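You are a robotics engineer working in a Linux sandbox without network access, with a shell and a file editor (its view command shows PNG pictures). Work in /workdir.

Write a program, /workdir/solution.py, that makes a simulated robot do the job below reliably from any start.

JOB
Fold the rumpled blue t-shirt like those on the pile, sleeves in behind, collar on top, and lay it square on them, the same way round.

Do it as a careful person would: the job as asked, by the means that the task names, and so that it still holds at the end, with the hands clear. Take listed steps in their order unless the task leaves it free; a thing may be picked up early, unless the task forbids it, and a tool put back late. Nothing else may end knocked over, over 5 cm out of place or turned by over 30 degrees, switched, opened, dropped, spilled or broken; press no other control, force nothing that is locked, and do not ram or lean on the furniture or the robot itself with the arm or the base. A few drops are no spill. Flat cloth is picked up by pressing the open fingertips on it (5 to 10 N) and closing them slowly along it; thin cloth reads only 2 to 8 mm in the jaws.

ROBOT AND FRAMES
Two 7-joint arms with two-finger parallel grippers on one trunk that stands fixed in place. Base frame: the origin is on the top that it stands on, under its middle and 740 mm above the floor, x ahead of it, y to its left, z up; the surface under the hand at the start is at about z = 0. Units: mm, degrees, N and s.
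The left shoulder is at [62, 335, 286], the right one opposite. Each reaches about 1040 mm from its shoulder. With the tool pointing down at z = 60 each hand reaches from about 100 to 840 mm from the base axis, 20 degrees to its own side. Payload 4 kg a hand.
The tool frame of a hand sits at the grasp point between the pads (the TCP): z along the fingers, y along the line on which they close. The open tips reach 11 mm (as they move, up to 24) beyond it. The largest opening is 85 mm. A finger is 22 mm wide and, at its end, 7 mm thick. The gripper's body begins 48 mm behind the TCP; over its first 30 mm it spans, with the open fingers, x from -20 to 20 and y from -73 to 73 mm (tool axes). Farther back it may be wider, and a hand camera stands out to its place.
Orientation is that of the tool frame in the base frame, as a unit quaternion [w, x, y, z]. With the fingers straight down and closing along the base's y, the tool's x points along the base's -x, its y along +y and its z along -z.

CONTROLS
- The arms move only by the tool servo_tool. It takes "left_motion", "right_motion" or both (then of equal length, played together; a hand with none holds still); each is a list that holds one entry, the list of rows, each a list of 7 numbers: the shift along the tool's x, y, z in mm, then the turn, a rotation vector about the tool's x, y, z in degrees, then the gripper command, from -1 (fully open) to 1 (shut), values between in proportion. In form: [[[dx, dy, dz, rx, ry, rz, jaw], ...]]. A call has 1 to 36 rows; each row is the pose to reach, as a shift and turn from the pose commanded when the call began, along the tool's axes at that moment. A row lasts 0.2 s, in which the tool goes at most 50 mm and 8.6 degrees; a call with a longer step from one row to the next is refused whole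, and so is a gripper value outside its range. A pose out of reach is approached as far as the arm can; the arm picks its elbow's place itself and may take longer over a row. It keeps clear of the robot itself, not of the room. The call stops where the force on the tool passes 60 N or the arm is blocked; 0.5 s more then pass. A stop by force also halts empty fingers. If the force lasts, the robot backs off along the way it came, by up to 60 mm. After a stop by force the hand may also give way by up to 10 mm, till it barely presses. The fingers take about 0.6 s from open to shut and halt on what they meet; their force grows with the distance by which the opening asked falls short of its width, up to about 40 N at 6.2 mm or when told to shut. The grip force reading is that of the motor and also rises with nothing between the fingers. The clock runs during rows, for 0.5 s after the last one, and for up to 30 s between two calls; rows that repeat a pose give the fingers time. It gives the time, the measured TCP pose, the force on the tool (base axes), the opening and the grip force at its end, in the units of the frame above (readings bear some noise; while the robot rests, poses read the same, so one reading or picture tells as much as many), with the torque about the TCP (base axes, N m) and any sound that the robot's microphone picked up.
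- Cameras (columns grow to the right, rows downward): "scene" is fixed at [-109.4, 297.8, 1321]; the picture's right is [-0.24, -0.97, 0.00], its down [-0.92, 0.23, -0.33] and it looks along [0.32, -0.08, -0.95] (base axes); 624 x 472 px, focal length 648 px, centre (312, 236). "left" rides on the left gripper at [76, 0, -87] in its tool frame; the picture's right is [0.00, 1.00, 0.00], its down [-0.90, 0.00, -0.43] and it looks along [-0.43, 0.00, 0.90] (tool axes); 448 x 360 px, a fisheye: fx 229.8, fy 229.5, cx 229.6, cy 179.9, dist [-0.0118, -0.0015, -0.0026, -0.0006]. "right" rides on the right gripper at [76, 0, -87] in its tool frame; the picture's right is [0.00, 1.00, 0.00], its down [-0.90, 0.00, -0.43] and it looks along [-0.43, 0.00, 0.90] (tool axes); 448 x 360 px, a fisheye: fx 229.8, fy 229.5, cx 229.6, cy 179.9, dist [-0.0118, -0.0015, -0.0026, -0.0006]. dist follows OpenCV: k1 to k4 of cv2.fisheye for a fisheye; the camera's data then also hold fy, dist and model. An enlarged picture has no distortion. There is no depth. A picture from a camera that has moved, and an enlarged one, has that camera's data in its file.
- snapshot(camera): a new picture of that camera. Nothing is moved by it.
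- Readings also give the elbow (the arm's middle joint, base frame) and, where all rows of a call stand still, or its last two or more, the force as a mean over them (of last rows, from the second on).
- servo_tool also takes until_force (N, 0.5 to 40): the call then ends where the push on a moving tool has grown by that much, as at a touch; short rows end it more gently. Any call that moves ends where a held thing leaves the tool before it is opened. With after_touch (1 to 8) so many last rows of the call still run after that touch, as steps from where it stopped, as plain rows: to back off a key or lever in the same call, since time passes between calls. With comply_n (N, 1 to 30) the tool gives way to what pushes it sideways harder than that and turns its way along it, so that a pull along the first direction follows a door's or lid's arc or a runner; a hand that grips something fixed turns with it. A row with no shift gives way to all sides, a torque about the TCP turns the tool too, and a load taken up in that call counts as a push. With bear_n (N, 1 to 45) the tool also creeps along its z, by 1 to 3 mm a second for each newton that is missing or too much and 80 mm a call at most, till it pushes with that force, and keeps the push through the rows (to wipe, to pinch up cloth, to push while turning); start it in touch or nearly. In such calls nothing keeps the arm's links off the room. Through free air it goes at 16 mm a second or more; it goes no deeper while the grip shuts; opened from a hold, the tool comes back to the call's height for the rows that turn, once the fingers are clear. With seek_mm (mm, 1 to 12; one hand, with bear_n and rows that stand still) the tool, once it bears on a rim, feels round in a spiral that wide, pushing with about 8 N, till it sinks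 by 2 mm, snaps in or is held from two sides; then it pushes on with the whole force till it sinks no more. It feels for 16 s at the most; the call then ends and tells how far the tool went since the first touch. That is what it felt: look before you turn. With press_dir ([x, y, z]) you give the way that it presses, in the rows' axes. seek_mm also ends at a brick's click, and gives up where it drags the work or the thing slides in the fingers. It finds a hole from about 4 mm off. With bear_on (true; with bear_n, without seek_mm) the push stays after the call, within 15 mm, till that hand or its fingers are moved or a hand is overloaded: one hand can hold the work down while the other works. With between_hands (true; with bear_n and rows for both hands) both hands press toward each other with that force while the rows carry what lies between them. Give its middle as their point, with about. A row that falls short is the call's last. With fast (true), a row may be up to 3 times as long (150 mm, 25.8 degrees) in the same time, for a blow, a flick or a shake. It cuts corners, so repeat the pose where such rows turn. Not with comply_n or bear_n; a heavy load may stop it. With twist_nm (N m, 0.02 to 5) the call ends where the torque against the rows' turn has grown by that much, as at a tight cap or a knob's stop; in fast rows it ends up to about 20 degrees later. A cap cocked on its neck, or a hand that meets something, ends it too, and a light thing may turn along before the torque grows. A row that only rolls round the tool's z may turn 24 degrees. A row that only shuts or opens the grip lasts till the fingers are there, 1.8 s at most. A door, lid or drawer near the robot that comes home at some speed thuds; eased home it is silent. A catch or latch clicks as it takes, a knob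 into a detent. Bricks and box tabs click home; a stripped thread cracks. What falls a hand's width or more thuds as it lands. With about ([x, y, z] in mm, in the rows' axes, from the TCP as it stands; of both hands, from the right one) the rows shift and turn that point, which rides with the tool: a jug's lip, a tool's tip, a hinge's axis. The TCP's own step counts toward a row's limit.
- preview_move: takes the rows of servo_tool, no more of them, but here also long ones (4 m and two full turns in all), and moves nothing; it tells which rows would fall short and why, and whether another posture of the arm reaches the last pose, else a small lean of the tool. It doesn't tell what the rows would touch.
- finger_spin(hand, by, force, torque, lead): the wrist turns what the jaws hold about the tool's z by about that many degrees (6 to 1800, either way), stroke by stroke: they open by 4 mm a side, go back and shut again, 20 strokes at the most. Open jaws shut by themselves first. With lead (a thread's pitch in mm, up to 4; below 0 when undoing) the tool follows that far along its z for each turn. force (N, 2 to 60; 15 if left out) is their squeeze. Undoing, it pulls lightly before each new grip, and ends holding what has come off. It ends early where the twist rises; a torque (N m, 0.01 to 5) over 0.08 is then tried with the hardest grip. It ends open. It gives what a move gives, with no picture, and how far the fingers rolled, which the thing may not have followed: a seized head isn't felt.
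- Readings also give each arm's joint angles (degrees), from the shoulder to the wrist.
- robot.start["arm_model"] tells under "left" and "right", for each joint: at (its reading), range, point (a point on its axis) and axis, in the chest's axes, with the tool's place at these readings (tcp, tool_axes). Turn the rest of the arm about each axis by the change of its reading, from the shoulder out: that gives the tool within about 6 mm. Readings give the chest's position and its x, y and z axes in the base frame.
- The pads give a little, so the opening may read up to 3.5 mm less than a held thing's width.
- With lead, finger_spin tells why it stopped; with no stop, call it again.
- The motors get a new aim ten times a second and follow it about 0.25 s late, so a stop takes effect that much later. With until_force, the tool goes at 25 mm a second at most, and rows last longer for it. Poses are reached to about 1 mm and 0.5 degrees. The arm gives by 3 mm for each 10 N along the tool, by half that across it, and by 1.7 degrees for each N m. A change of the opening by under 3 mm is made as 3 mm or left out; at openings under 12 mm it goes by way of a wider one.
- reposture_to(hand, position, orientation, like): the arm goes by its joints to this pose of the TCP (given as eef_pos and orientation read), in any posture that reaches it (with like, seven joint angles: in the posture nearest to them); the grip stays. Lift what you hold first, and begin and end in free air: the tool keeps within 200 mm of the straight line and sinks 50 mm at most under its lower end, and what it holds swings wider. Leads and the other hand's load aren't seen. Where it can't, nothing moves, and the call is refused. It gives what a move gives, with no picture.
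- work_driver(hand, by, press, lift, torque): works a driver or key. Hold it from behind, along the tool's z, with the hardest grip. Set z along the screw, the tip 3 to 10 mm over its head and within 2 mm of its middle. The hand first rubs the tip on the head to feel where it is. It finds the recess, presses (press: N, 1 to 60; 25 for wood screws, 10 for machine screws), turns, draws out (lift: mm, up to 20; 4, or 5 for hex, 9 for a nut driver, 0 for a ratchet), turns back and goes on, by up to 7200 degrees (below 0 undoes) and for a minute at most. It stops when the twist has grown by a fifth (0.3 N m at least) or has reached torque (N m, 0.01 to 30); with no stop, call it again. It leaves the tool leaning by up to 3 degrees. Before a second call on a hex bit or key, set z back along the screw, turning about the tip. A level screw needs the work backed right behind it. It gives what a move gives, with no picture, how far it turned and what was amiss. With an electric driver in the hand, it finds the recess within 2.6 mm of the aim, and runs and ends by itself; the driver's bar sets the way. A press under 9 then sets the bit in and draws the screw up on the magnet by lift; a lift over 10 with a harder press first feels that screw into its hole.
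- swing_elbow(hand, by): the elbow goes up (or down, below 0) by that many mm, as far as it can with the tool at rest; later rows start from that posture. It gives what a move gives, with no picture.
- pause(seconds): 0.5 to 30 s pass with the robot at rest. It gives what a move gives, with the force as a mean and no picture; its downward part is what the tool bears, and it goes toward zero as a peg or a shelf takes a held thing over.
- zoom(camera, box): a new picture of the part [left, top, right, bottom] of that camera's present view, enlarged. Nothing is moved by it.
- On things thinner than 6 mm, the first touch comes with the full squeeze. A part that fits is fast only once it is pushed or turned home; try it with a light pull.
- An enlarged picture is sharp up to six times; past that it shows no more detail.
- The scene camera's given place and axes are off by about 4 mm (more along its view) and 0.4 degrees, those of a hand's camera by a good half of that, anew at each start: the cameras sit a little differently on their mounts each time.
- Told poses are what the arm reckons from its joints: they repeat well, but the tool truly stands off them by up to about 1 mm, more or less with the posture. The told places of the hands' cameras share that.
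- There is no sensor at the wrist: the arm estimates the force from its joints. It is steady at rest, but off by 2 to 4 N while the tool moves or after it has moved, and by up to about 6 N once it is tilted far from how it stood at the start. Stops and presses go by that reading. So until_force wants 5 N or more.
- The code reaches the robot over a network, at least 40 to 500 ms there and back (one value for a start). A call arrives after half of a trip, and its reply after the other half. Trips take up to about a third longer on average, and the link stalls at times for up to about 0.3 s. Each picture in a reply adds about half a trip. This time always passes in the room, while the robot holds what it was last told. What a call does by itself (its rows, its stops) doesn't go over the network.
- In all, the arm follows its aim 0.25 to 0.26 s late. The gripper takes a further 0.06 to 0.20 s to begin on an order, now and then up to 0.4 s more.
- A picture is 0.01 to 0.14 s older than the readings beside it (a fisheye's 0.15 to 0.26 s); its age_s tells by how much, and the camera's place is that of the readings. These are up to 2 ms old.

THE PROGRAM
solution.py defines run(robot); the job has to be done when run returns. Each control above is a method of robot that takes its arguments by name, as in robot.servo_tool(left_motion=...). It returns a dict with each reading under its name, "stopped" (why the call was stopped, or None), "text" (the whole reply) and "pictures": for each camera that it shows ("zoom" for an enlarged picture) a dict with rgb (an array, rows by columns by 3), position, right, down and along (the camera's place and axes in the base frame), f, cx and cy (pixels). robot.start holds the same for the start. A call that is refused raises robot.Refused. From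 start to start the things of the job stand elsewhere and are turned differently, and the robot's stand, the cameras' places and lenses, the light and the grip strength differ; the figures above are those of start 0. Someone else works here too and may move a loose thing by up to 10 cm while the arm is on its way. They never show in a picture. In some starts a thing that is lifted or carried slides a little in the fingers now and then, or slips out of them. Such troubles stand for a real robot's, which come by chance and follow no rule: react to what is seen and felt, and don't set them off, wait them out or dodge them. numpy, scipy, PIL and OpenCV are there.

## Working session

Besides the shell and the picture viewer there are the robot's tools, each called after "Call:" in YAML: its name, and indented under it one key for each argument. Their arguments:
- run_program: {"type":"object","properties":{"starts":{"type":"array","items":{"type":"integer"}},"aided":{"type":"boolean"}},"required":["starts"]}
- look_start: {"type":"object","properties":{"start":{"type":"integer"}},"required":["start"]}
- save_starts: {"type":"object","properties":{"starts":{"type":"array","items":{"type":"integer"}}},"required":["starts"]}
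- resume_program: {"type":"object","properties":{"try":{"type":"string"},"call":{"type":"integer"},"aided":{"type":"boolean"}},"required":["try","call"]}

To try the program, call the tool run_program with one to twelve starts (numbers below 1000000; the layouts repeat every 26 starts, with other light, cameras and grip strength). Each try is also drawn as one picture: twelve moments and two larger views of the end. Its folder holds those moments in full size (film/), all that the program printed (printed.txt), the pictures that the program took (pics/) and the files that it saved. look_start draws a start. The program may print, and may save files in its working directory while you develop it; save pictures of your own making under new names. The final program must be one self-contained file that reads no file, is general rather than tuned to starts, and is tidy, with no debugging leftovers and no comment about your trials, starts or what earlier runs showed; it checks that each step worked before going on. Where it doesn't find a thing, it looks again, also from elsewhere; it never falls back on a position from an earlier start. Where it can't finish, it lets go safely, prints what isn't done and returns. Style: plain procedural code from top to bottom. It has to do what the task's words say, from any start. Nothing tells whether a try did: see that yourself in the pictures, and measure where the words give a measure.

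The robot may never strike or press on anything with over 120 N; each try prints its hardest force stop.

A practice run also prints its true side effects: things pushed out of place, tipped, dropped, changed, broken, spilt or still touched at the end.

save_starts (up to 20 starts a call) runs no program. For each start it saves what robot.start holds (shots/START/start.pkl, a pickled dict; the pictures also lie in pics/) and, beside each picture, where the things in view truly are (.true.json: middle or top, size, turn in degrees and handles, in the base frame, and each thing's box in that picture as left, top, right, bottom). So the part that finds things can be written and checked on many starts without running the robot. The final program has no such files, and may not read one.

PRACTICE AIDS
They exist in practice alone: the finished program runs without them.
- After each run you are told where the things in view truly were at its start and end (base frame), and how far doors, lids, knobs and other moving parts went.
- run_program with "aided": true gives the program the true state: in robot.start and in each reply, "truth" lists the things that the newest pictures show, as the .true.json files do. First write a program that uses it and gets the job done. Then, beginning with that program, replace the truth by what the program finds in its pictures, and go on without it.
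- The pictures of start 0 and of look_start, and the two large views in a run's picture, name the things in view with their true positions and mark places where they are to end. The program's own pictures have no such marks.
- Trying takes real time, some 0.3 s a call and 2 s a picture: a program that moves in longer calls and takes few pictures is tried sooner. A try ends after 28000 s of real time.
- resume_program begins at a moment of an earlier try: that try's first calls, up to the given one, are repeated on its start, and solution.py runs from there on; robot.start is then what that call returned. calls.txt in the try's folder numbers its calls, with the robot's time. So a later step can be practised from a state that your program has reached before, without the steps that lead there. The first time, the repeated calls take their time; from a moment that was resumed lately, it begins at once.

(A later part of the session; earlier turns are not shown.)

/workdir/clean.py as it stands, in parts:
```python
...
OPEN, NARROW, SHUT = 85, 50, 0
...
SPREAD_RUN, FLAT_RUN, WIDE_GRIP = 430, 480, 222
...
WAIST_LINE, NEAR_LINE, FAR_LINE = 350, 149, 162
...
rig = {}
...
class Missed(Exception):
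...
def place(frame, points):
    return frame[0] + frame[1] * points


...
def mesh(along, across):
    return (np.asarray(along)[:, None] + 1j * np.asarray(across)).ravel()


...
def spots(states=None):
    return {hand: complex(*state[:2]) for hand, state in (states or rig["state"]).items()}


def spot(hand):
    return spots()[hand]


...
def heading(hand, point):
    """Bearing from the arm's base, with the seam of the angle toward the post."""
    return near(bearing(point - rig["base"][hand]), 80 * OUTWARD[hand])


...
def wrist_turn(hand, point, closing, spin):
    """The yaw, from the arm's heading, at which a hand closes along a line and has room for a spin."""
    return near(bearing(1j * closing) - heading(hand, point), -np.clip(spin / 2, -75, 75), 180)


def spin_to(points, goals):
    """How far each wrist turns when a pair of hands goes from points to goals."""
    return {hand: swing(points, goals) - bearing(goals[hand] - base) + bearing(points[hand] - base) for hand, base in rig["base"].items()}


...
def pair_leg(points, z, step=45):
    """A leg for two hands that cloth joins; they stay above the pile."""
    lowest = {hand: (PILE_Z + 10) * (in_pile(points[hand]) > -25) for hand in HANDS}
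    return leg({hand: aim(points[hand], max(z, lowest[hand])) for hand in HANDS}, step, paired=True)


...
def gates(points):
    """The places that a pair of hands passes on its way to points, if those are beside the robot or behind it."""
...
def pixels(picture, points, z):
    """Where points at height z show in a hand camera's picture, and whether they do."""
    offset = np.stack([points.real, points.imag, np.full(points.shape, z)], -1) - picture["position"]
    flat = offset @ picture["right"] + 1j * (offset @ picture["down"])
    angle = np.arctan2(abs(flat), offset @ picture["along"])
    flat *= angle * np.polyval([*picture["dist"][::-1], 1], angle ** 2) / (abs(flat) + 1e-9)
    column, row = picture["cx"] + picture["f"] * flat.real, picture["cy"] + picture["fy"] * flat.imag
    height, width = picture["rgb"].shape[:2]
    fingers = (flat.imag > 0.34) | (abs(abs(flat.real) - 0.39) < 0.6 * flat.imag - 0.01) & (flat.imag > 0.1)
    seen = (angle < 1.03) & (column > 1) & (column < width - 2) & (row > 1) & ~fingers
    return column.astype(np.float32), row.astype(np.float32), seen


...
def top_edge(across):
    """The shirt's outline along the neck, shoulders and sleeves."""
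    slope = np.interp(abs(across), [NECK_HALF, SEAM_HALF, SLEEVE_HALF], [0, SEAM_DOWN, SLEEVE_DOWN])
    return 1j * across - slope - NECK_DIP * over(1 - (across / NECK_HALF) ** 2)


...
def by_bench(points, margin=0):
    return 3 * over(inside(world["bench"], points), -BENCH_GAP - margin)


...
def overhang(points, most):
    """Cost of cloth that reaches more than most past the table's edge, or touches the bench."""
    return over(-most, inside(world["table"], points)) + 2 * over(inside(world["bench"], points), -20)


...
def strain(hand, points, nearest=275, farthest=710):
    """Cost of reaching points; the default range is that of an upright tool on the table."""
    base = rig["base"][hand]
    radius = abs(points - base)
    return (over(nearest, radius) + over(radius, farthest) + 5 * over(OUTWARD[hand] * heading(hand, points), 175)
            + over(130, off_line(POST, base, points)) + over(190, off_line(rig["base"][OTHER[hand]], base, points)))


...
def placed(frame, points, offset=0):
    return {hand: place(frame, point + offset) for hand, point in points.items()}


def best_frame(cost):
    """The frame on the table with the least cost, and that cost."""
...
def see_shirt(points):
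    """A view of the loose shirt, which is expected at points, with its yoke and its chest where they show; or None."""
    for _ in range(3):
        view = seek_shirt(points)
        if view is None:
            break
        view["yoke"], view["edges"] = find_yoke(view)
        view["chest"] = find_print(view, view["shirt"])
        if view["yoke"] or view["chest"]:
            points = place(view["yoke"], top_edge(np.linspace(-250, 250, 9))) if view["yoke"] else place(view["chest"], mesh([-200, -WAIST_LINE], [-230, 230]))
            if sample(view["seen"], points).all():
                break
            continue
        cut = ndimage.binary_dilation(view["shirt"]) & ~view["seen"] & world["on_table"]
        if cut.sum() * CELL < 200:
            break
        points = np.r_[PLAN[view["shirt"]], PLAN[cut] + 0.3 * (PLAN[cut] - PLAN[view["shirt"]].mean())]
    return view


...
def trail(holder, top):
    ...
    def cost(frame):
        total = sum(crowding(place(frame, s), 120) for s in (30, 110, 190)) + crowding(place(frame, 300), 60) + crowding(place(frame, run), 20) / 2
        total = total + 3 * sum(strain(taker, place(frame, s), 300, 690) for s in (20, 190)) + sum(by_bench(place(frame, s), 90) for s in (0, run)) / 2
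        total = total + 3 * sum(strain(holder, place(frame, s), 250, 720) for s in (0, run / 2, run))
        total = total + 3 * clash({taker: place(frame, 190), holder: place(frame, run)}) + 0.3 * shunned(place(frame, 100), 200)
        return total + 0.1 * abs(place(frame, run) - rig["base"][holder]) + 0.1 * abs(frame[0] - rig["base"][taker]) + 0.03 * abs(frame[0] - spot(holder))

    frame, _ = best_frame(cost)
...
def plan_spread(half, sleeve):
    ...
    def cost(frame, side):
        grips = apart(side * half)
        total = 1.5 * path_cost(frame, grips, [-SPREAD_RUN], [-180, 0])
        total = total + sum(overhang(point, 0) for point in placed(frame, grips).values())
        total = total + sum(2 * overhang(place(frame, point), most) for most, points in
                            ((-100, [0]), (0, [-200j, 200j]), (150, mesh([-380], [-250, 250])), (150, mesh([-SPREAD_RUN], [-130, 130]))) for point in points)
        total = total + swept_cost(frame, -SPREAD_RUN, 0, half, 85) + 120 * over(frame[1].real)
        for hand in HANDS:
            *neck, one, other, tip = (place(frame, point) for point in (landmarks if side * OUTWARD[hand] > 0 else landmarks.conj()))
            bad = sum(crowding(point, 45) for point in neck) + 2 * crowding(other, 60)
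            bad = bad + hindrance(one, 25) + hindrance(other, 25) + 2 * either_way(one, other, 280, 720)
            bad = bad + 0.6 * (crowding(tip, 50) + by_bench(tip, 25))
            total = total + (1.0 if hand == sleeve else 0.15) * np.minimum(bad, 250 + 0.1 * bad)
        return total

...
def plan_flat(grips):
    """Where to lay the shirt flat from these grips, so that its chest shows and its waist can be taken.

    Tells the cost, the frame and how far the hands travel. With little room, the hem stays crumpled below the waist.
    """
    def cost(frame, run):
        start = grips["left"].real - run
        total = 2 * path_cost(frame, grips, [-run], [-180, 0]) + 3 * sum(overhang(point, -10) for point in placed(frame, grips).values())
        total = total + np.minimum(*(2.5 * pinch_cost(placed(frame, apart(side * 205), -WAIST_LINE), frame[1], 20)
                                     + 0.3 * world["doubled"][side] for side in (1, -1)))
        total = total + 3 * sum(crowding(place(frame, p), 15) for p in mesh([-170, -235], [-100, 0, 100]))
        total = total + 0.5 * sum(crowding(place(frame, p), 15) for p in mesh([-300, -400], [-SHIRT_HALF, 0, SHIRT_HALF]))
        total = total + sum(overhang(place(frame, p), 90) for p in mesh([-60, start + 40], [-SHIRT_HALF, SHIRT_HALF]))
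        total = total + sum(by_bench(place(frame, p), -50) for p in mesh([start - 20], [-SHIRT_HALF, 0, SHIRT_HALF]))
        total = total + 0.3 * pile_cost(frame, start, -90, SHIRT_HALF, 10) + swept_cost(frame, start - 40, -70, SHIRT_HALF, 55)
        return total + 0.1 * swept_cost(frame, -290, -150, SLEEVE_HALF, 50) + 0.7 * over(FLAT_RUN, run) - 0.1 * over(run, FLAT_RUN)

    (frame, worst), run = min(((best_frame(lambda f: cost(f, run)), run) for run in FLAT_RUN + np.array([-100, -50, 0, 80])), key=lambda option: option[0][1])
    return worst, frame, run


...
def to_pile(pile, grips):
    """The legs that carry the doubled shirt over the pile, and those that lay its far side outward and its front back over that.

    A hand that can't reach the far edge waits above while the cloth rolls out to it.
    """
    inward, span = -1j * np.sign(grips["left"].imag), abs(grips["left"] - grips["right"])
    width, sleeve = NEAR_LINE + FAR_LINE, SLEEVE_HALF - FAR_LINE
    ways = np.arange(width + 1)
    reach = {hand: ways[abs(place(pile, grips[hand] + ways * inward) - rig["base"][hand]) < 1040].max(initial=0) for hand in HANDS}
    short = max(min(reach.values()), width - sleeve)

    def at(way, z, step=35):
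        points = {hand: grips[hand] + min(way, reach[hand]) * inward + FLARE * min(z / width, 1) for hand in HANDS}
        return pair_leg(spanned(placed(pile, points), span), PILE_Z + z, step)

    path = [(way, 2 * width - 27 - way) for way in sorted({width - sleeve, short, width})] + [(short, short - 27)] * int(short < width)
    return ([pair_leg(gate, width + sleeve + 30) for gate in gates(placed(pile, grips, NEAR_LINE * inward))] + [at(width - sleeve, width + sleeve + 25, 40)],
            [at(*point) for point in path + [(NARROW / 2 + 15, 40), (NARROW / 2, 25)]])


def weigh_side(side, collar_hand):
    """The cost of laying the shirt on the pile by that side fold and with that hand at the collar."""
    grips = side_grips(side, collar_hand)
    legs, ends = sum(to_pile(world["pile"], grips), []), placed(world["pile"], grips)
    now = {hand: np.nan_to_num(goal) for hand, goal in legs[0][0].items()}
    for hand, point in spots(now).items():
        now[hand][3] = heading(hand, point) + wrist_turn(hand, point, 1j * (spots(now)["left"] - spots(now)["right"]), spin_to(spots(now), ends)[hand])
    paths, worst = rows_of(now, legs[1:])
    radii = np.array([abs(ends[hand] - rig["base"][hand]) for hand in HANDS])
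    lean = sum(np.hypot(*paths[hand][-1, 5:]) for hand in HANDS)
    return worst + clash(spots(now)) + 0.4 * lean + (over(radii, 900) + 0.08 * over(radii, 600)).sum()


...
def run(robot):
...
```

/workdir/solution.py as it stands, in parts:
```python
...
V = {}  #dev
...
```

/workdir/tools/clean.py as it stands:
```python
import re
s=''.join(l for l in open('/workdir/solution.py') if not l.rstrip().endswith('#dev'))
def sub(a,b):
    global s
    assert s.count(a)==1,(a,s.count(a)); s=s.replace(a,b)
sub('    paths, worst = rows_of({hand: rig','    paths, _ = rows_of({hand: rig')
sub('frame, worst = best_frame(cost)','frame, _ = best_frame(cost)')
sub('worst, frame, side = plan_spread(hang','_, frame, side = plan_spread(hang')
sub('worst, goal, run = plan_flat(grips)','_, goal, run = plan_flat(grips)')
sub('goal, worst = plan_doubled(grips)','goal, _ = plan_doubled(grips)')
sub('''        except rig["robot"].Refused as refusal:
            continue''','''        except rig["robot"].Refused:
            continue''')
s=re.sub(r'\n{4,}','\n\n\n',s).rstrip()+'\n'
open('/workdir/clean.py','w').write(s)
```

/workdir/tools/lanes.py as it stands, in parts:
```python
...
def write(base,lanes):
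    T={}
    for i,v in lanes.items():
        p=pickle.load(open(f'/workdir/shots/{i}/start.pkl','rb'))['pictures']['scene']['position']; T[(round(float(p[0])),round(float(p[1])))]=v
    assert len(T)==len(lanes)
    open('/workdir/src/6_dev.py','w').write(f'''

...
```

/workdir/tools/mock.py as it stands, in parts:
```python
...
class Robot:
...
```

```bash
cd /workdir && cp solution.py src_021_dev.py && cp clean.py clean_before_tidy.py && python3 - <<'EOF'
s = open('clean.py').read()
def rep(a, b):
    global s
    assert s.count(a) == 1, (s.count(a), a)
    s = s.replace(a, b)
rep('''    height, width = picture["rgb"].shape[:2]
    fingers =''', '''    width = picture["rgb"].shape[1]
    fingers =''')
rep('''            points = place(view["yoke"], top_edge(np.linspace(-250, 250, 9))) if view["yoke"] else place(view["chest"], mesh([-200, -WAIST_LINE], [-230, 230]))
''', '''            points = (place(view["yoke"], top_edge(np.linspace(-250, 250, 9))) if view["yoke"]
                      else place(view["chest"], mesh([-200, -WAIST_LINE], [-230, 230])))
''')
rep('''        total = total + 3 * sum(strain(taker, place(frame, s), 300, 690) for s in (20, 190)) + sum(by_bench(place(frame, s), 90) for s in (0, run)) / 2
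''', '''        total = total + 3 * sum(strain(taker, place(frame, s), 300, 690) for s in (20, 190))
        total = total + sum(by_bench(place(frame, s), 90) for s in (0, run)) / 2
''')
rep('''        return total + 0.1 * abs(place(frame, run) - rig["base"][holder]) + 0.1 * abs(frame[0] - rig["base"][taker]) + 0.03 * abs(frame[0] - spot(holder))
''', '''        total = total + 0.1 * abs(place(frame, run) - rig["base"][holder]) + 0.1 * abs(frame[0] - rig["base"][taker])
        return total + 0.03 * abs(frame[0] - spot(holder))
''')
rep('''        total = total + sum(2 * overhang(place(frame, point), most) for most, points in
                            ((-100, [0]), (0, [-200j, 200j]), (150, mesh([-380], [-250, 250])), (150, mesh([-SPREAD_RUN], [-130, 130]))) for point in points)
''', '''        limits = (-100, [0]), (0, [-200j, 200j]), (150, mesh([-380], [-250, 250])), (150, mesh([-SPREAD_RUN], [-130, 130]))
        total = total + sum(2 * overhang(place(frame, point), most) for most, points in limits for point in points)
''')
rep('''    (frame, worst), run = min(((best_frame(lambda f: cost(f, run)), run) for run in FLAT_RUN + np.array([-100, -50, 0, 80])), key=lambda option: option[0][1])
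''', '''    options = [(best_frame(lambda f: cost(f, run)), run) for run in FLAT_RUN + np.array([-100, -50, 0, 80])]
    (frame, worst), run = min(options, key=lambda option: option[0][1])
''')
rep('''    return ([pair_leg(gate, width + sleeve + 30) for gate in gates(placed(pile, grips, NEAR_LINE * inward))] + [at(width - sleeve, width + sleeve + 25, 40)],
            [at(*point) for point in path + [(NARROW / 2 + 15, 40), (NARROW / 2, 25)]])
''', '''    approach = [pair_leg(gate, width + sleeve + 30) for gate in gates(placed(pile, grips, NEAR_LINE * inward))]
    return (approach + [at(width - sleeve, width + sleeve + 25, 40)],
            [at(*point) for point in path + [(NARROW / 2 + 15, 40), (NARROW / 2, 25)]])
''')
rep('''        now[hand][3] = heading(hand, point) + wrist_turn(hand, point, 1j * (spots(now)["left"] - spots(now)["right"]), spin_to(spots(now), ends)[hand])
''', '''        closing = 1j * (spots(now)["left"] - spots(now)["right"])
        now[hand][3] = heading(hand, point) + wrist_turn(hand, point, closing, spin_to(spots(now), ends)[hand])
''')
open('clean.py', 'w').write(s)
EOF
python3 -m py_compile clean.py && awk 'length>150 {print FILENAME": "FNR": "length}' clean.py; diff clean_before_tidy.py clean.py; (python3 -m pyflakes clean.py 2>/dev/null || true); sed -n 1186,1210p clean.py; sed -n 1272,1345p clean.py; cat tools/mock.py | head -80
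```

```text
516c516
<     height, width = picture["rgb"].shape[:2]
---
>     width = picture["rgb"].shape[1]
1072c1072,1073
<             points = place(view["yoke"], top_edge(np.linspace(-250, 250, 9))) if view["yoke"] else place(view["chest"], mesh([-200, -WAIST_LINE], [-230, 230]))
---
>             points = (place(view["yoke"], top_edge(np.linspace(-250, 250, 9))) if view["yoke"]
>                       else place(view["chest"], mesh([-200, -WAIST_LINE], [-230, 230])))
1124c1125,1126
<         total = total + 3 * sum(strain(taker, place(frame, s), 300, 690) for s in (20, 190)) + sum(by_bench(place(frame, s), 90) for s in (0, run)) / 2
---
>         total = total + 3 * sum(strain(taker, place(frame, s), 300, 690) for s in (20, 190))
>         total = total + sum(by_bench(place(frame, s), 90) for s in (0, run)) / 2
1127c1129,1130
<         return total + 0.1 * abs(place(frame, run) - rig["base"][holder]) + 0.1 * abs(frame[0] - rig["base"][taker]) + 0.03 * abs(frame[0] - spot(holder))
---
>         total = total + 0.1 * abs(place(frame, run) - rig["base"][holder]) + 0.1 * abs(frame[0] - rig["base"][taker])
>         return total + 0.03 * abs(frame[0] - spot(holder))
1196,1197c1199,1200
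<         total = total + sum(2 * overhang(place(frame, point), most) for most, points in
<                             ((-100, [0]), (0, [-200j, 200j]), (150, mesh([-380], [-250, 250])), (150, mesh([-SPREAD_RUN], [-130, 130]))) for point in points)
---
>         limits = (-100, [0]), (0, [-200j, 200j]), (150, mesh([-380], [-250, 250])), (150, mesh([-SPREAD_RUN], [-130, 130]))
>         total = total + sum(2 * overhang(place(frame, point), most) for most, points in limits for point in points)
1283c1286,1287
<     (frame, worst), run = min(((best_frame(lambda f: cost(f, run)), run) for run in FLAT_RUN + np.array([-100, -50, 0, 80])), key=lambda option: option[0][1])
---
>     options = [(best_frame(lambda f: cost(f, run)), run) for run in FLAT_RUN + np.array([-100, -50, 0, 80])]
>     (frame, worst), run = min(options, key=lambda option: option[0][1])
1325c1329,1330
<     return ([pair_leg(gate, width + sleeve + 30) for gate in gates(placed(pile, grips, NEAR_LINE * inward))] + [at(width - sleeve, width + sleeve + 25, 40)],
---
>     approach = [pair_leg(gate, width + sleeve + 30) for gate in gates(placed(pile, grips, NEAR_LINE * inward))]
>     return (approach + [at(width - sleeve, width + sleeve + 25, 40)],
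1335c1340,1341
<         now[hand][3] = heading(hand, point) + wrist_turn(hand, point, 1j * (spots(now)["left"] - spots(now)["right"]), spin_to(spots(now), ends)[hand])
---
>         closing = 1j * (spots(now)["left"] - spots(now)["right"])
>         now[hand][3] = heading(hand, point) + wrist_turn(hand, point, closing, spin_to(spots(now), ends)[hand])


def plan_spread(half, sleeve):
    """Where to lay a shirt that hangs by a sleeve and a hem corner, so that its shoulders or its free sleeve can be taken.

    Tells the cost, the frame of the held line at the end, and each hand's side in it.
    """
    landmarks = np.array([-80 + 330j, -239 + 270j, -330 + 150j, -345 - 40j, -100 + 315j, -355 - 5j, -365 - 165j])

    def cost(frame, side):
        grips = apart(side * half)
        total = 1.5 * path_cost(frame, grips, [-SPREAD_RUN], [-180, 0])
        total = total + sum(overhang(point, 0) for point in placed(frame, grips).values())
        limits = (-100, [0]), (0, [-200j, 200j]), (150, mesh([-380], [-250, 250])), (150, mesh([-SPREAD_RUN], [-130, 130]))
        total = total + sum(2 * overhang(place(frame, point), most) for most, points in limits for point in points)
        total = total + swept_cost(frame, -SPREAD_RUN, 0, half, 85) + 120 * over(frame[1].real)
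        for hand in HANDS:
            *neck, one, other, tip = (place(frame, point) for point in (landmarks if side * OUTWARD[hand] > 0 else landmarks.conj()))
            bad = sum(crowding(point, 45) for point in neck) + 2 * crowding(other, 60)
            bad = bad + hindrance(one, 25) + hindrance(other, 25) + 2 * either_way(one, other, 280, 720)
            bad = bad + 0.6 * (crowding(tip, 50) + by_bench(tip, 25))
            total = total + (1.0 if hand == sleeve else 0.15) * np.minimum(bad, 250 + 0.1 * bad)
        return total

    (frame, worst), side = min(((best_frame(lambda f: cost(f, side)), side) for side in (1, -1)), key=lambda option: option[0][1])
    Tells the cost, the frame and how far the hands travel. With little room, the hem stays crumpled below the waist.
    """
    def cost(frame, run):
        start = grips["left"].real - run
        total = 2 * path_cost(frame, grips, [-run], [-180, 0]) + 3 * sum(overhang(point, -10) for point in placed(frame, grips).values())
        total = total + np.minimum(*(2.5 * pinch_cost(placed(frame, apart(side * 205), -WAIST_LINE), frame[1], 20)
                                     + 0.3 * world["doubled"][side] for side in (1, -1)))
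        total = total + 3 * sum(crowding(place(frame, p), 15) for p in mesh([-170, -235], [-100, 0, 100]))
        total = total + 0.5 * sum(crowding(place(frame, p), 15) for p in mesh([-300, -400], [-SHIRT_HALF, 0, SHIRT_HALF]))
        total = total + sum(overhang(place(frame, p), 90) for p in mesh([-60, start + 40], [-SHIRT_HALF, SHIRT_HALF]))
        total = total + sum(by_bench(place(frame, p), -50) for p in mesh([start - 20], [-SHIRT_HALF, 0, SHIRT_HALF]))
        total = total + 0.3 * pile_cost(frame, start, -90, SHIRT_HALF, 10) + swept_cost(frame, start - 40, -70, SHIRT_HALF, 55)
        return total + 0.1 * swept_cost(frame, -290, -150, SLEEVE_HALF, 50) + 0.7 * over(FLAT_RUN, run) - 0.1 * over(run, FLAT_RUN)

    options = [(best_frame(lambda f: cost(f, run)), run) for run in FLAT_RUN + np.array([-100, -50, 0, 80])]
    (frame, worst), run = min(options, key=lambda option: option[0][1])
    return worst, frame, run


def lay_flat(view, points, grips):
    """Hang the shirt by its shoulders and lay it flat, face up."""
    middle, gap = sum(points.values()) / 2, 44
    closings = {hand: any_closing(hand, point, view["yoke"][1]) for hand, point in points.items()}
    shifts = {hand: closings[hand] * (unit(middle - point) / closings[hand]).real * gap / 2 for hand, point in points.items()}
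    grips = {hand: point - 1j * np.sign(point.imag) * (3 + abs(shifts[hand])) for hand, point in grips.items()}
    _, goal, run = plan_flat(grips)
    world["waist"] = WAIST_LINE - WAIST_CREEP * (run > 400 and not face_up(view, view["yoke"]))
    pinch(points, closings, goals=placed(goal, grips), gap=gap, shifts=shifts)
    lift(0.6 * (PLAN[view["shirt"]].mean() - middle), 450)
    grips = tauten(grips, 70 + over(abs(grips["left"] - grips["right"]), abs(points["left"] - points["right"])))
    carry(pair_leg(placed(goal, grips, 0.6 * over(FLAT_RUN, run) - run), 690, 60))
    lay(laying(goal, grips, ((-run, 40 + 0.85 * run), (-run / 2, 40 + 0.42 * run), (0, 35))))
    return "flat", place(goal, mesh([-120, -420], [-250, 250]))


def side_grips(side, collar_hand, length=FOLD_LENGTH):
    """The two places on a side fold by which the doubled shirt is carried; the one at the collar takes the hem too."""
    hem = 2 * length - SHIRT_LENGTH + 6
    return {collar_hand: 1j * side * NEAR_LINE - max(hem, 55) - 38, OTHER[collar_hand]: 1j * side * NEAR_LINE + 22 - length}


def to_pile(pile, grips):
    """The legs that carry the doubled shirt over the pile, and those that lay its far side outward and its front back over that.

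    A hand that can't reach the far edge waits above while the cloth rolls out to it.
    """
    inward, span = -1j * np.sign(grips["left"].imag), abs(grips["left"] - grips["right"])
    width, sleeve = NEAR_LINE + FAR_LINE, SLEEVE_HALF - FAR_LINE
    ways = np.arange(width + 1)
    reach = {hand: ways[abs(place(pile, grips[hand] + ways * inward) - rig["base"][hand]) < 1040].max(initial=0) for hand in HANDS}
    short = max(min(reach.values()), width - sleeve)

    def at(way, z, step=35):
        points = {hand: grips[hand] + min(way, reach[hand]) * inward + FLARE * min(z / width, 1) for hand in HANDS}
        return pair_leg(spanned(placed(pile, points), span), PILE_Z + z, step)

    path = [(way, 2 * width - 27 - way) for way in sorted({width - sleeve, short, width})] + [(short, short - 27)] * int(short < width)
    approach = [pair_leg(gate, width + sleeve + 30) for gate in gates(placed(pile, grips, NEAR_LINE * inward))]
    return (approach + [at(width - sleeve, width + sleeve + 25, 40)],
            [at(*point) for point in path + [(NARROW / 2 + 15, 40), (NARROW / 2, 25)]])


def weigh_side(side, collar_hand):
    """The cost of laying the shirt on the pile by that side fold and with that hand at the collar."""
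    grips = side_grips(side, collar_hand)
    legs, ends = sum(to_pile(world["pile"], grips), []), placed(world["pile"], grips)
    now = {hand: np.nan_to_num(goal) for hand, goal in legs[0][0].items()}
    for hand, point in spots(now).items():
        closing = 1j * (spots(now)["left"] - spots(now)["right"])
        now[hand][3] = heading(hand, point) + wrist_turn(hand, point, closing, spin_to(spots(now), ends)[hand])
    paths, worst = rows_of(now, legs[1:])
    radii = np.array([abs(ends[hand] - rig["base"][hand]) for hand in HANDS])
    lean = sum(np.hypot(*paths[hand][-1, 5:]) for hand in HANDS)
    return worst + clash(spots(now)) + 0.4 * lean + (over(radii, 900) + 0.08 * over(radii, 600)).sum()
# rough stand-in for the robot: single-layer cloth without self contact, kinematic arms, flat rendering
import sys,os,pickle,json,time,numpy as np,cv2,mujoco
sys.path[:0]=['/workdir/tools','/workdir']
from scipy.spatial.transform import Rotation as Rot
from cloth import pattern
from kin import Arm
from geo import project
H=('left','right'); LAY=json.load(open('/workdir/tools/layouts.json')); LAY['10']['c']=[290,-180]
for i,p in {0:[[-200,-200],-135],3:[[-195,-205],-140],9:[[-260,-215],-135],14:[[-220,-200],-130],21:[[-200,200],-45],24:[[-200,190],-50],5:[[145,-620],-90],23:[[90,-600],-92]}.items():
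    if not LAY[str(i)]['pile']: LAY[str(i)]['pile']=p
if os.path.exists('/workdir/tools/piles.json'):
    for i,p in json.load(open('/workdir/tools/piles.json')).items(): LAY[i]['pile']=p
def bench(i):
    i%=26; L=LAY[str(i)]; n=np.exp(1j*np.radians(180 if i in(2,4,10,17) else -45 if i in(0,3,9,14) else 0 if i in(5,15,23) else -135 if i in(21,24) else 45))
    return (complex(*L['c'])+n*(768+365j),n),400,415
def inb(b,p):
    q=(p-b[0][0])/b[0][1]; return np.minimum(b[1]-abs(q.real),b[2]-abs(q.imag))
def seg(a,b,c,d):
    t=np.linspace(0,1,9)[:,None]; return np.linalg.norm((a+t*(b-a))[:,None]-(c+t*(d-c))[None],axis=-1).min()
class Refused(Exception): pass
class Robot:
    Refused=Refused
    def __init__(s,i,young=1.2e4):
        s.start=pickle.load(open(f'/workdir/shots/{i%26}/start.pkl','rb')); s.r=dict(s.start); s.L=L=LAY[str(i%26)]; s.rng=np.random.default_rng(i); s.film=[]; s.warn=[]; s.b=bench(i)
        s.P,s.T=pattern(33); n=s.n=len(s.P); pc,py=L['pile']; s.pc=complex(*pc); s.pd=np.exp(1j*np.radians(py+90)); s.tc=complex(*L['c']); s.td=np.exp(1j*np.radians(L['a']))
        q=(s.P[:,0]+1j*(s.P[:,1]-330))*np.exp(2j*np.pi*s.rng.random())+complex(*L['heap'])
        bodies=''.join(f'<body name="b{k}" pos="{q[k].real/1e3} {q[k].imag/1e3} 0.05"><joint type="slide" axis="1 0 0"/><joint type="slide" axis="0 1 0"/><joint type="slide" axis="0 0 1"/><geom size="0.004" mass="{0.16/n}" contype="0" conaffinity="1" friction="0.6" solref="0.01 1"/></body>' for k in range(n))
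        s.m=m=mujoco.MjModel.from_xml_string(f'''<mujoco><size memory="60M"/><option timestep="0.005" solver="CG" iterations="30" tolerance="1e-5" jacobian="sparse"/>
<worldbody><geom type="plane" size="3 3 .1" friction="0.6" conaffinity="0"/><geom type="box" size=".186 .143 .039" pos="{pc[0]/1e3} {pc[1]/1e3} 0" euler="0 0 {py+90}" friction="0.6" conaffinity="0"/>{bodies}</worldbody>
<deformable><flex name="c" dim="2" radius="0.002" body="{' '.join(f'b{k}' for k in range(n))}" vertex="{' '.join(['0']*3*n)}" element="{' '.join(map(str,s.T.ravel()))}"><contact contype="0" conaffinity="0" selfcollide="none" internal="false"/>
<elasticity young="{young}" poisson="0" thickness="0.006" elastic2d="bend"/></flex></deformable><equality><flex flex="c" solref="0.01 1" solimp="0.97 0.99 0.001"/></equality></mujoco>''')
        s.d=mujoco.MjData(m); m.dof_damping[:]=0.16/n*4; s.x0=np.c_[q.real,q.imag,q.real*0+50]; s.pins={h:{} for h in H}; s.layer=np.zeros(n); s.clock=0; s.M0=m.dof_M0.copy()
        s.arm={h:Arm(s.start,h) for h in H}; s.q={h:np.array(s.start[h+'_joint angles'],float) for h in H}; s.gap={h:85 for h in H}
        s.pose={h:(np.array(s.r[h+'_eef_pos'],float),Rot.from_quat(np.roll(s.r[h+'_orientation'],-1))) for h in H}
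        k=int(np.argmin(np.linalg.norm(s.P-[s.rng.normal()*50,330+s.rng.normal()*50],axis=1))); s.pins['left']={k:np.zeros(3)}; s.mass(); hp=np.array(L['heap'],float)
        for z,tt,j in((550,2,0),(550,1,0),(250,1.2,25),(130,.6,25),(20,.6,0)): s.step({'left':np.r_[hp+s.rng.normal(size=2)*j,z]},tt)
        s.pins['left']={}; s.mass(); s.step({},0.6); x=s.X(); s.d.qpos[:]+=np.tile(np.r_[hp-(x[:,:2].max(0)+x[:,:2].min(0))/2,0],n)/1e3; s.heap=True
    def X(s): return s.x0+s.d.qpos.reshape(-1,3)*1e3
    def mass(s):
        s.m.dof_M0[:]=s.M0; s.m.dof_armature[:]=0
        for h in H:
            for k in s.pins[h]: s.m.dof_M0[3*k:3*k+3]=100; s.m.dof_armature[3*k:3*k+3]=100
    def floor(s,p):
        q=(p[...,0]+1j*p[...,1]-s.pc)/s.pd; return 39.*((abs(q.real)<186)&(abs(q.imag)<143))
    def step(s,tips,T):
        N=int(round(T/0.005)); x=s.X(); idx=[];v=[]
        for h,p in tips.items():
            for k,o in s.pins[h].items(): idx.append(k); v.append((p+o-x[k])/1e3/T)
        if idx: s.frozen=False
        if getattr(s,'frozen',0): return
        if not idx and abs(s.d.qvel).max()<0.01 and s.clock: return
        for j in range(N):
            if idx: s.d.qvel.reshape(-1,3)[idx]=v
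            mujoco.mj_step(s.m,s.d)
        s.clock+=1; x=s.X(); h=x[:,2]-s.floor(x); s.layer=np.where(h>14,s.clock+h/50,s.layer)
    def tip(s,h): return s.pose[h][0]+s.pose[h][1].apply([0,0,24])
    def grip(s,h,g):
        if g>1 and s.pins[h]:
            s.pins[h]={}; s.mass()
            if getattr(s,'taut',None) is not None and not any(s.pins.values()) and os.environ.get('IDEAL'):
                a,b=[complex(*s.tip(k)[:2]) for k in H]; mid=(a+b)/2; u=(a-b)/abs(a-b); n=1j*u*np.sign(((s.taut-mid)/(1j*u)).real)
                sg=1 if s.rng.random()<.7 else -1; import solution; sg=1 if solution.V.get('sleeve')=='left' else -1; Q=(s.P[:,0]*(1 if s.rng.random()<.5 else -1)+1j*s.P[:,1]-(-349+189j))/(.784+.621j); z=mid+sg*u*(379-Q.real)+n*(abs(Q.imag)-80)
                x=np.c_[z.real,z.imag,z.real*0]; x[:,2]=s.floor(x)+5; s.d.qpos[:]=((x-s.x0)/1e3).ravel(); s.d.qvel[:]=0; s.layer=s.clock+(Q.imag>0)*1.; s.frozen=True
            if not any(s.pins.values()): s.taut=None
        if g<1<s.gap[h]:
            p=s.tip(h); x=s.X(); e=s.pose[h][1].inv().apply(x-p); dist=np.hypot(e[:,0],e[:,1]*0.7); ok=np.where((dist<27)&(abs(x[:,2]-p[2])<(90 if s.heap else 30)))[0]
            if len(ok):
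                if s.heap: ok=[ok[np.argmax(s.layer[ok])]]; s.heap=False
                pick=[]
                for k in sorted(ok,key=lambda k:dist[k]):
                    if all(np.linalg.norm(s.P[k]-s.P[j])>70 for j in pick): pick.append(k)
                s.pins[h]={k:np.r_[(x[k]-p)[:2],0] for k in pick}; s.mass(); s.say('grip',h,[s.P[k].round().tolist() for k in pick])
        s.gap[h]=g
    def say(s,*a): print('   MOCK',*a,file=open('log.txt','a'))
    def check(s,hs):
        W={}; pts={}
        for h in H:
            if h in hs:
                s.q[h],e=s.arm[h].ik(s.pose[h][0],s.pose[h][1].as_matrix(),s.q[h],it=12,margin=1); W['ik '+h]=(-e*300,-8)
            p,R,P,A=s.arm[h].fk(s.q[h]); pts[h]=[P[1],P[3],P[5],s.tip(h)]
```

```bash
cd /workdir && sed -n 80,200p tools/mock.py
```

```text
            p,R,P,A=s.arm[h].fk(s.q[h]); pts[h]=[P[1],P[3],P[5],s.tip(h)]
            W['mast '+h]=(min(seg(a,b,np.array([25,0,0.]),np.array([-238,0,1000.])) for a,b in zip(pts[h],pts[h][1:])),72)
            e=s.pose[h][0]+s.pose[h][1].apply([[0,45,0],[0,-45,0],[0,70,-65],[0,-70,-65],[98,25,-87],[98,-25,-87],[-45,0,-130],[45,0,-130]]); W['bench '+h]=(-np.minimum(inb(s.b,e@[1,1j,0]),160-e[:,2]).max(),8)
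        W['arms']=(min(seg(a,b,c,d) for a,b in zip(pts['left'],pts['left'][1:]) for c,d in zip(pts['right'],pts['right'][1:])),108)
        x=s.X(); q=(x[:,0]+1j*x[:,1]-s.tc)/s.td; W['off table']=(-(((abs(q.real)>600)|(abs(q.imag)>350))&(x[:,2]<15)).mean()*100,-12)
        W['cloth on bench']=(-np.where(x[:,2]<180,inb(s.b,x@[1,1j,0]),-99).max(),-15); W['cloth over things']=(-np.where(x[:,2]<420,inb(s.b,x@[1,1j,0]),-99).max(),-70)
        for k,(v,lim) in W.items():
            if v<lim: s.w[k]=min(s.w.get(k,1e9),round(v))
    def reply(s,dt,stopped=None):
        s.r['t']=round(s.r['t']+dt,1); s.r['stopped']=stopped; s.r['text']=''
        for h in H:
            s.r[h+'_eef_pos']=s.pose[h][0].tolist(); s.r[h+'_orientation']=np.roll(s.pose[h][1].as_quat(),1).tolist(); s.r[h+'_joint angles']=s.q[h].tolist()
            s.r[h+'_opening']=5.0 if s.pins[h] else round(s.gap[h],1)
        return dict(s.r)
    def servo_tool(s,fast=False,bear_n=None,until_force=None,**kw):
        rows={h:np.array(kw[h+'_motion'][0]) for h in H if h+'_motion' in kw}; k=3 if fast else 1; s.w={}; stopped=None
        assert not(fast and bear_n) and len({len(r) for r in rows.values()})==1
        for h,r in rows.items():
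            assert 0<len(r)<=36 and np.isfinite(r).all(); a=np.vstack([np.zeros(7),r]); R=Rot.from_rotvec(a[:,3:6],degrees=True)
            if np.linalg.norm(np.diff(a[:,:3],axis=0),axis=1).max()>50*k or np.degrees((R[:-1].inv()*R[1:]).magnitude()).max()>8.6*k: s.say('STEP TOO LONG'); raise Refused('step')
        if bear_n:
            for h in rows: p=s.tip(h); s.pose[h][0][2]+=s.floor(p)+3-p[2]
        p0=dict(s.pose)
        for i in range(len(r)):
            for h in rows: s.pose[h]=(p0[h][0]+p0[h][1].apply(rows[h][i,:3]),p0[h][1]*Rot.from_rotvec(rows[h][i,3:6],degrees=True))
            s.step({h:s.tip(h) for h in H},0.2)
            for h in rows: s.grip(h,(1-rows[h][i,6])*42.5)
            s.check(rows)
            if until_force and len(rows)==1 and s.tip(h)[2]<s.floor(s.tip(h))+6: stopped='touch'; break
            if all(s.pins.values()):
                x=s.X(); e=max(np.linalg.norm(x[a]-x[b])-np.linalg.norm(s.P[a]-s.P[b]) for a in s.pins['left'] for b in s.pins['right'])
                if e>0 and until_force: stopped='touch'; break
                if e>25: s.w['overstretch']=round(e)
        s.step({h:s.tip(h) for h in H},0.6)
        if until_force and len(rows)>1 and np.linalg.norm(s.tip('left')-s.tip('right'))>570: s.taut=complex(*(s.tip('left')+s.tip('right'))[:2])/2
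        if s.w: s.say('WARN',s.w); s.warn.append(s.w)
        return s.reply(0.2*(i+1)+0.8+(1.8 if bear_n else 0),stopped)
    def pause(s,seconds): s.step({h:s.tip(h) for h in H},seconds); return s.reply(seconds)
    def reposture_to(s,hand,position,orientation,like=None):
        s.pose[hand]=(np.array(position),Rot.from_quat(np.roll(orientation,-1))); s.q[hand]=s.arm[hand].ik(position,s.pose[hand][1].as_matrix(),like)[0]; return s.reply(8)
    def render(s,p,shape):
        c,r=np.meshgrid(np.arange(shape[1])-p['cx'],np.arange(shape[0])-p['cy']); rr=np.hypot(c,r)/p['f']+1e-9
        th=rr*(1+0.0135*rr*rr) if 'model' in p else np.arctan(rr); k=np.sin(th)/rr/p['f']
        D=(c*k)[...,None]*p['right']+(r*k)[...,None]*p['down']+np.cos(th)[...,None]*p['along']
        def hit(z): t=(z-p['position'][2])/np.minimum(D[...,2],-1e-3); return complex(*p['position'][:2])+t*(D[...,0]+1j*D[...,1])
        im=np.full((*shape,3),(110,105,100),np.uint8); g=hit(0); q=(g-s.tc)/s.td; im[(abs(q.real)<600)&(abs(q.imag)<350)]=(200,195,170)
        for b in(0,-70,60+330j,60-330j): im[abs(g-b)<46]=(60,62,70) if abs(b)<100 else (225,225,225)
        for z in(5,20,35):
            q=(hit(z)-s.pc)/s.pd-186; a=abs(q.imag); im[(q.real>-372)&(a<143)&(q.real<-np.where(a<73,25*(1-(a/73)**2),.473*(a-73)))]=(75,100,155) if z>30 else (50,65,110)
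        im[(abs(q.real+185)<20)&(a<100)]=(225,220,215); im[(abs(q.real+228)<10)&(a<100)]=(150,125,105)
        d=inb(s.b,hit(160)); im[d>0]=(140,140,145); im[(d>0)&(inb((s.b[0],400,315),hit(160))>0)]=(205,170,120)
        x=s.X(); uv=project(p,x); L=s.layer[s.T].mean(1)
        for t in s.T[np.argsort(L)]:
            if abs(uv[t]).max()>1500 or np.ptp(uv[t],axis=0).max()>200: continue
            nrm=np.cross(x[t[1]]-x[t[0]],x[t[2]]-x[t[0]]); up=nrm@(p['position']-x[t[0]])>0; m=s.P[t].mean(0); sh=0.7+0.3*abs(nrm[2])/np.linalg.norm(nrm)
            col=np.array((70,90,140) if up else (60,85,130))*sh
            cv2.fillConvexPoly(im,np.int32(uv[t]*16),col.tolist(),8,4)
            if up and abs(m[0])<130 and 120<m[1]<250:
                A=cv2.getAffineTransform(np.float32(s.P[t]),np.float32(uv[t]))
                for y0,y1,c in((156,196,(225,220,215)),(201,207,(190,150,100)),(216,230,(150,125,105))):
                    ar,pl=cv2.intersectConvexConvex(np.float32(s.P[t]),np.float32([[-99,y0],[99,y0],[99,y1],[-99,y1]]))
                    if ar>0: cv2.fillConvexPoly(im,np.int32((pl[:,0]@A[:,:2].T+A[:,2])*16),c,8,4)
        return im
    def zoom(s,camera,box): pass
    def snapshot(s,camera):
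        if camera=='scene':
            p=dict(position=np.array([200,-100,3000.]),right=np.array([0,-1.,0]),down=np.array([-1.,0,0]),along=np.array([0,0,-1.]),f=600,cx=150,cy=140); im=p['rgb']=s.render(p,(280,300)); im=im[:,:,::-1].copy()
            for h in H: cv2.polylines(im,[np.int32(project(p,np.array([[60,330 if h=='left' else -330,0],s.tip(h)])))],False,(0,0,255) if s.pins[h] else (0,200,0))
            s.film.append(im)
        else:
            x,R=s.pose[camera]; p=dict(s.start['pictures'][camera],position=x+R.apply([76,0,-87]),right=R.apply([0,1,0]),down=R.apply([-.9027,0,-.4302]),along=R.apply([-.4302,0,.9027])); p['rgb']=s.render(p,(360,448))
        s.reply(0.3); return {'pictures':{camera:p}}
def one(i):
    import importlib,solution; importlib.reload(solution); d=f'/tmp/mock/{i}'; os.makedirs(d,exist_ok=True); os.chdir(d); open('log.txt','w'); t=time.time()
    def variants(robot): solution.V.update(tol=25,skew=7)
    def cap(name):
        if name=='redo' or solution.rig['reading']['t']>float(os.environ.get('CAP',500)): raise TimeoutError('CAP')
    solution.variants=variants; solution.cap=cap
    r=Robot(i); solution.run(r); r.snapshot('scene')
    from mont import mont
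    mont(r.film,8,'film.png'); x=r.X(); q=(x[:,0]+1j*x[:,1]-r.pc)/r.pd; W={}
    for w in r.warn:
        for k,v in w.items(): W[k]=min(W.get(k,1e9),v)
    L=open('log.txt').read()
    return f"{i} t={r.r['t']} real={time.time()-t:.0f} along {q.real.min()+186:.0f} {q.real.max()-186:.0f} across {q.imag.min()+143:.0f} {q.imag.max()-143:.0f} spread {L.count('spread')} flat {L.count('lay flat')} L1 {L.count('length fold')} L2 {L.count('side fold')} trouble {L.count('TROUBLE')} {W}"
if __name__=='__main__':
    from multiprocessing import Pool
    with Pool(2) as p:
        for r in p.imap(one,[int(a) for a in sys.argv[1:]]): print(r,flush=True)
```

```bash
cd /workdir && cp clean.py solution.py && cat > /tmp/quick.py <<'EOF'
import sys, os, time
sys.path[:0] = ['/workdir/tools', '/workdir']
import mock, numpy as np
def one(i):
    import importlib, solution
    importlib.reload(solution)
    d = f'/tmp/mock/{i}'; os.makedirs(d, exist_ok=True); os.chdir(d); open('log.txt', 'w'); t = time.time()
    solution.V = {}
    solution.ROBOT_TIME = 420
    calls = []
    for name in ('lay_flat', 'fold_length', 'fold_sides', 'shake_out', 'take_off_pile', 'lies_square', 'put_down'):
        def wrap(f, name=name):
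            def g(*a, **k):
                calls.append(name); return f(*a, **k)
            return g
        setattr(solution, name, wrap(getattr(solution, name)))
    orig = solution.plan_spread
    r = mock.Robot(i)
    osh = solution.sleeve_hand
    def sh():
        h = osh(); solution.V['sleeve'] = h; return h
    solution.sleeve_hand = sh
    solution.run(r)
    return f"{i} t={r.r['t']} real={time.time()-t:.0f} {calls}"
if __name__ == '__main__':
    from multiprocessing import Pool
    with Pool(2) as p:
        for r in p.imap(one, [int(a) for a in sys.argv[1:]]): print(r, flush=True)
EOF
OMP_NUM_THREADS=1 IDEAL=1 timeout 280 python3 /tmp/quick.py 4 11
```

```text
4 t=430.1 real=76 ['shake_out', 'shake_out', 'shake_out', 'shake_out', 'shake_out', 'shake_out', 'shake_out']
11 t=529.6 real=85 ['shake_out', 'lay_flat', 'fold_length', 'shake_out', 'lay_flat', 'fold_length', 'shake_out', 'lay_flat', 'fold_length', 'fold_sides', 'lies_square']
Not done: the shirt is on the pile, but doesn't lie neatly.
```

```bash
cd /workdir && grep -n "V\[\|V\.get\|V\.update" src_021_dev.py; grep -n "def shake_out" -A48 clean.py; grep -n "def start_over" -A32 clean.py
```

```text
1256:    log("spread", sleeve, fr(frame), side, "cost %.0f" % worst); V["sleeve"] = sleeve  #dev
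1596:    if time.time() - rig["t0"] > V.get("cap_" + name, 1e9): raise TimeoutError("CAP")  #dev
1674:    V.update({'cap_all': 5300}); log(V)  #dev
1228:def shake_out(holder, top, sleeve, at_end=False):
1229-    """Pass the lowest point from hand to hand till a sleeve and the far corner of the hem are held, and lay the shirt out.
1230-
1231-    The hand named sleeve is likely to get the sleeve. The first grip is kept only if it is at an end of the shirt.
1232-    """
1233-    for attempt in range(6):
1234-        tip, way, length = trail(holder, top)
1235-        taker = OTHER[holder]
1236-        try:
1237-            pinch({taker: tip}, {taker: any_closing(taker, tip, 1j * way)})
1238-        except Missed:
1239-            continue
1240-        if length > 715 - 30 * over(attempt, 1) and holds(holder) and at_end:
1241-            return spread(length, sleeve)
1242-        move(leg({holder: aim(gap=OPEN), taker: aim(z=rig["state"][taker][2] + 65)}, rows=3),
1243-             leg({holder: aim(spot(holder) + 30 * way, max(rig["state"][holder][2] + 60, 330)), taker: aim(z=200)}, 70))
1244-        holder, top, at_end = taker, 790, True
1245-    raise RuntimeError("the shirt doesn't hang out")
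1246-
1247-
1248-def shoulder_grips(view):
1249-    """Where each hand takes a shoulder, on the table and in the frame of the shirt face up, and the cost of reaching there.
1250-
1251-    The farther out the shoulders are taken, the flatter the shirt hangs.
1252-    """
1253-    pattern, up = along_line(top_edge(np.arange(NECK_HALF, WIDE_GRIP + 2.0))), face_up(view, view["yoke"])
1254-    at = np.flatnonzero(pattern.imag > 180)[::-3]
1255-    on_table, in_frame = view["edges"][:, at] - 13 * view["yoke"][1], pattern[at] - 13
1256-    single = np.minimum(2 * crowding(on_table, 15), 70) + hindrance(on_table, 5)
1257-    options = []
1258-    for hands in (HANDS, HANDS[::-1]):
1259-        reach = pair_cost(dict(zip(hands, (on_table[0][:, None], on_table[1]))), 230, 770) + np.add.outer(*single)
1260-        cost = reach + np.add.outer(*(shunned(on_table, 25) - 0.5 * in_frame.imag))
1261-        i, j = np.unravel_index(np.argmin(cost), cost.shape)
1262-        grips = dict(zip(hands, (in_frame[i].conj(), in_frame[j]) if up else (in_frame[i], in_frame[j].conj())))
1263-        awkward = 3 * over(world["flat"][np.sign(grips["left"].imag)], 150)
1264-        options.append((cost[i, j] + 0.25 * world["flat"][np.sign(grips["left"].imag)] + awkward,
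1265-                        dict(zip(hands, (on_table[0, i], on_table[1, j]))), grips, reach[i, j] + awkward))
1266-    return min(options, key=lambda option: option[0])[1:]
1267-
1268-
1269-def plan_flat(grips):
1270-    """Where to lay the shirt flat from these grips, so that its chest shows and its waist can be taken.
1271-
1272-    Tells the cost, the frame and how far the hands travel. With little room, the hem stays crumpled below the waist.
1273-    """
1274-    def cost(frame, run):
1275-        start = grips["left"].real - run
1276-        total = 2 * path_cost(frame, grips, [-run], [-180, 0]) + 3 * sum(overhang(point, -10) for point in placed(frame, grips).values())
1456:def start_over(stage, view):
1457-    """Take the shirt up where the shaking has the best chance, and shake it out.
1458-
1459-    A sleeve tip is best, with the hand from which the later steps go well; then a corner of the hem; then any corner.
1460-    Farthest from the line by which it was spread lies a sleeve tip, or the hem if both sleeves were held.
1461-    """
1462-    points = PLAN[view["shirt"]]
1463-    if world.pop("heap", False) and len(points) * CELL ** 2 < HEAP_AREA and abs(points - points.mean()).max() < 230:
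1464-        holder = take_heap(view)
1465-        return shake_out(holder, 520, OTHER[holder])
1466-    options, ends = [], [] if stage == "doubled" else find_ends(view)
1467-    if stage == "spread" and not ends:
1468-        frame, span = world["held"]
1469-        ends = [(points[np.argmin(local(frame, points).real)], int(span > 725))]
1470-    for (end, side), hand in product([(None, 1)] + ends, HANDS):
1471-        cost, point = corner_for(hand, view, end)
1472-        at_end, sleeve = end is not None and abs(point - end) < 70, hand if side else OTHER[hand]
1473-        cost += world["spread"][sleeve] + (320 if not at_end else min(world["flat"][side * OUTWARD[hand]], 200) if side else 150)
1474-        options.append((cost, hand, point, sleeve, at_end))
1475-    _, hand, point, sleeve, at_end = min(options, key=lambda option: option[0])
1476-    take_corner(view, hand, point)
1477-    return shake_out(hand, 790, sleeve, at_end)
1478-
1479-
1480-def next_step(stage, view):
1481-    """Do the next step of the folding if the shirt lies right for it. Tells the new stage and where the shirt then lies, or None."""
1482-    yoke, chest = view["yoke"], view["chest"]
1483-    if chest and yoke and abs(chest[0] - yoke[0]) < 15:
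1484-        chest = (chest[0] + yoke[0]) / 2, unit(chest[1] + yoke[1])
1485-    if stage == "doubled" and (chest or yoke and face_up(view, yoke)):
1486-        frame = chest or yoke
1487-        length, skew = cross_fold(view, frame) or (FOLD_LENGTH, 0)
1488-        sides = side_edges(view, frame, 285)
```

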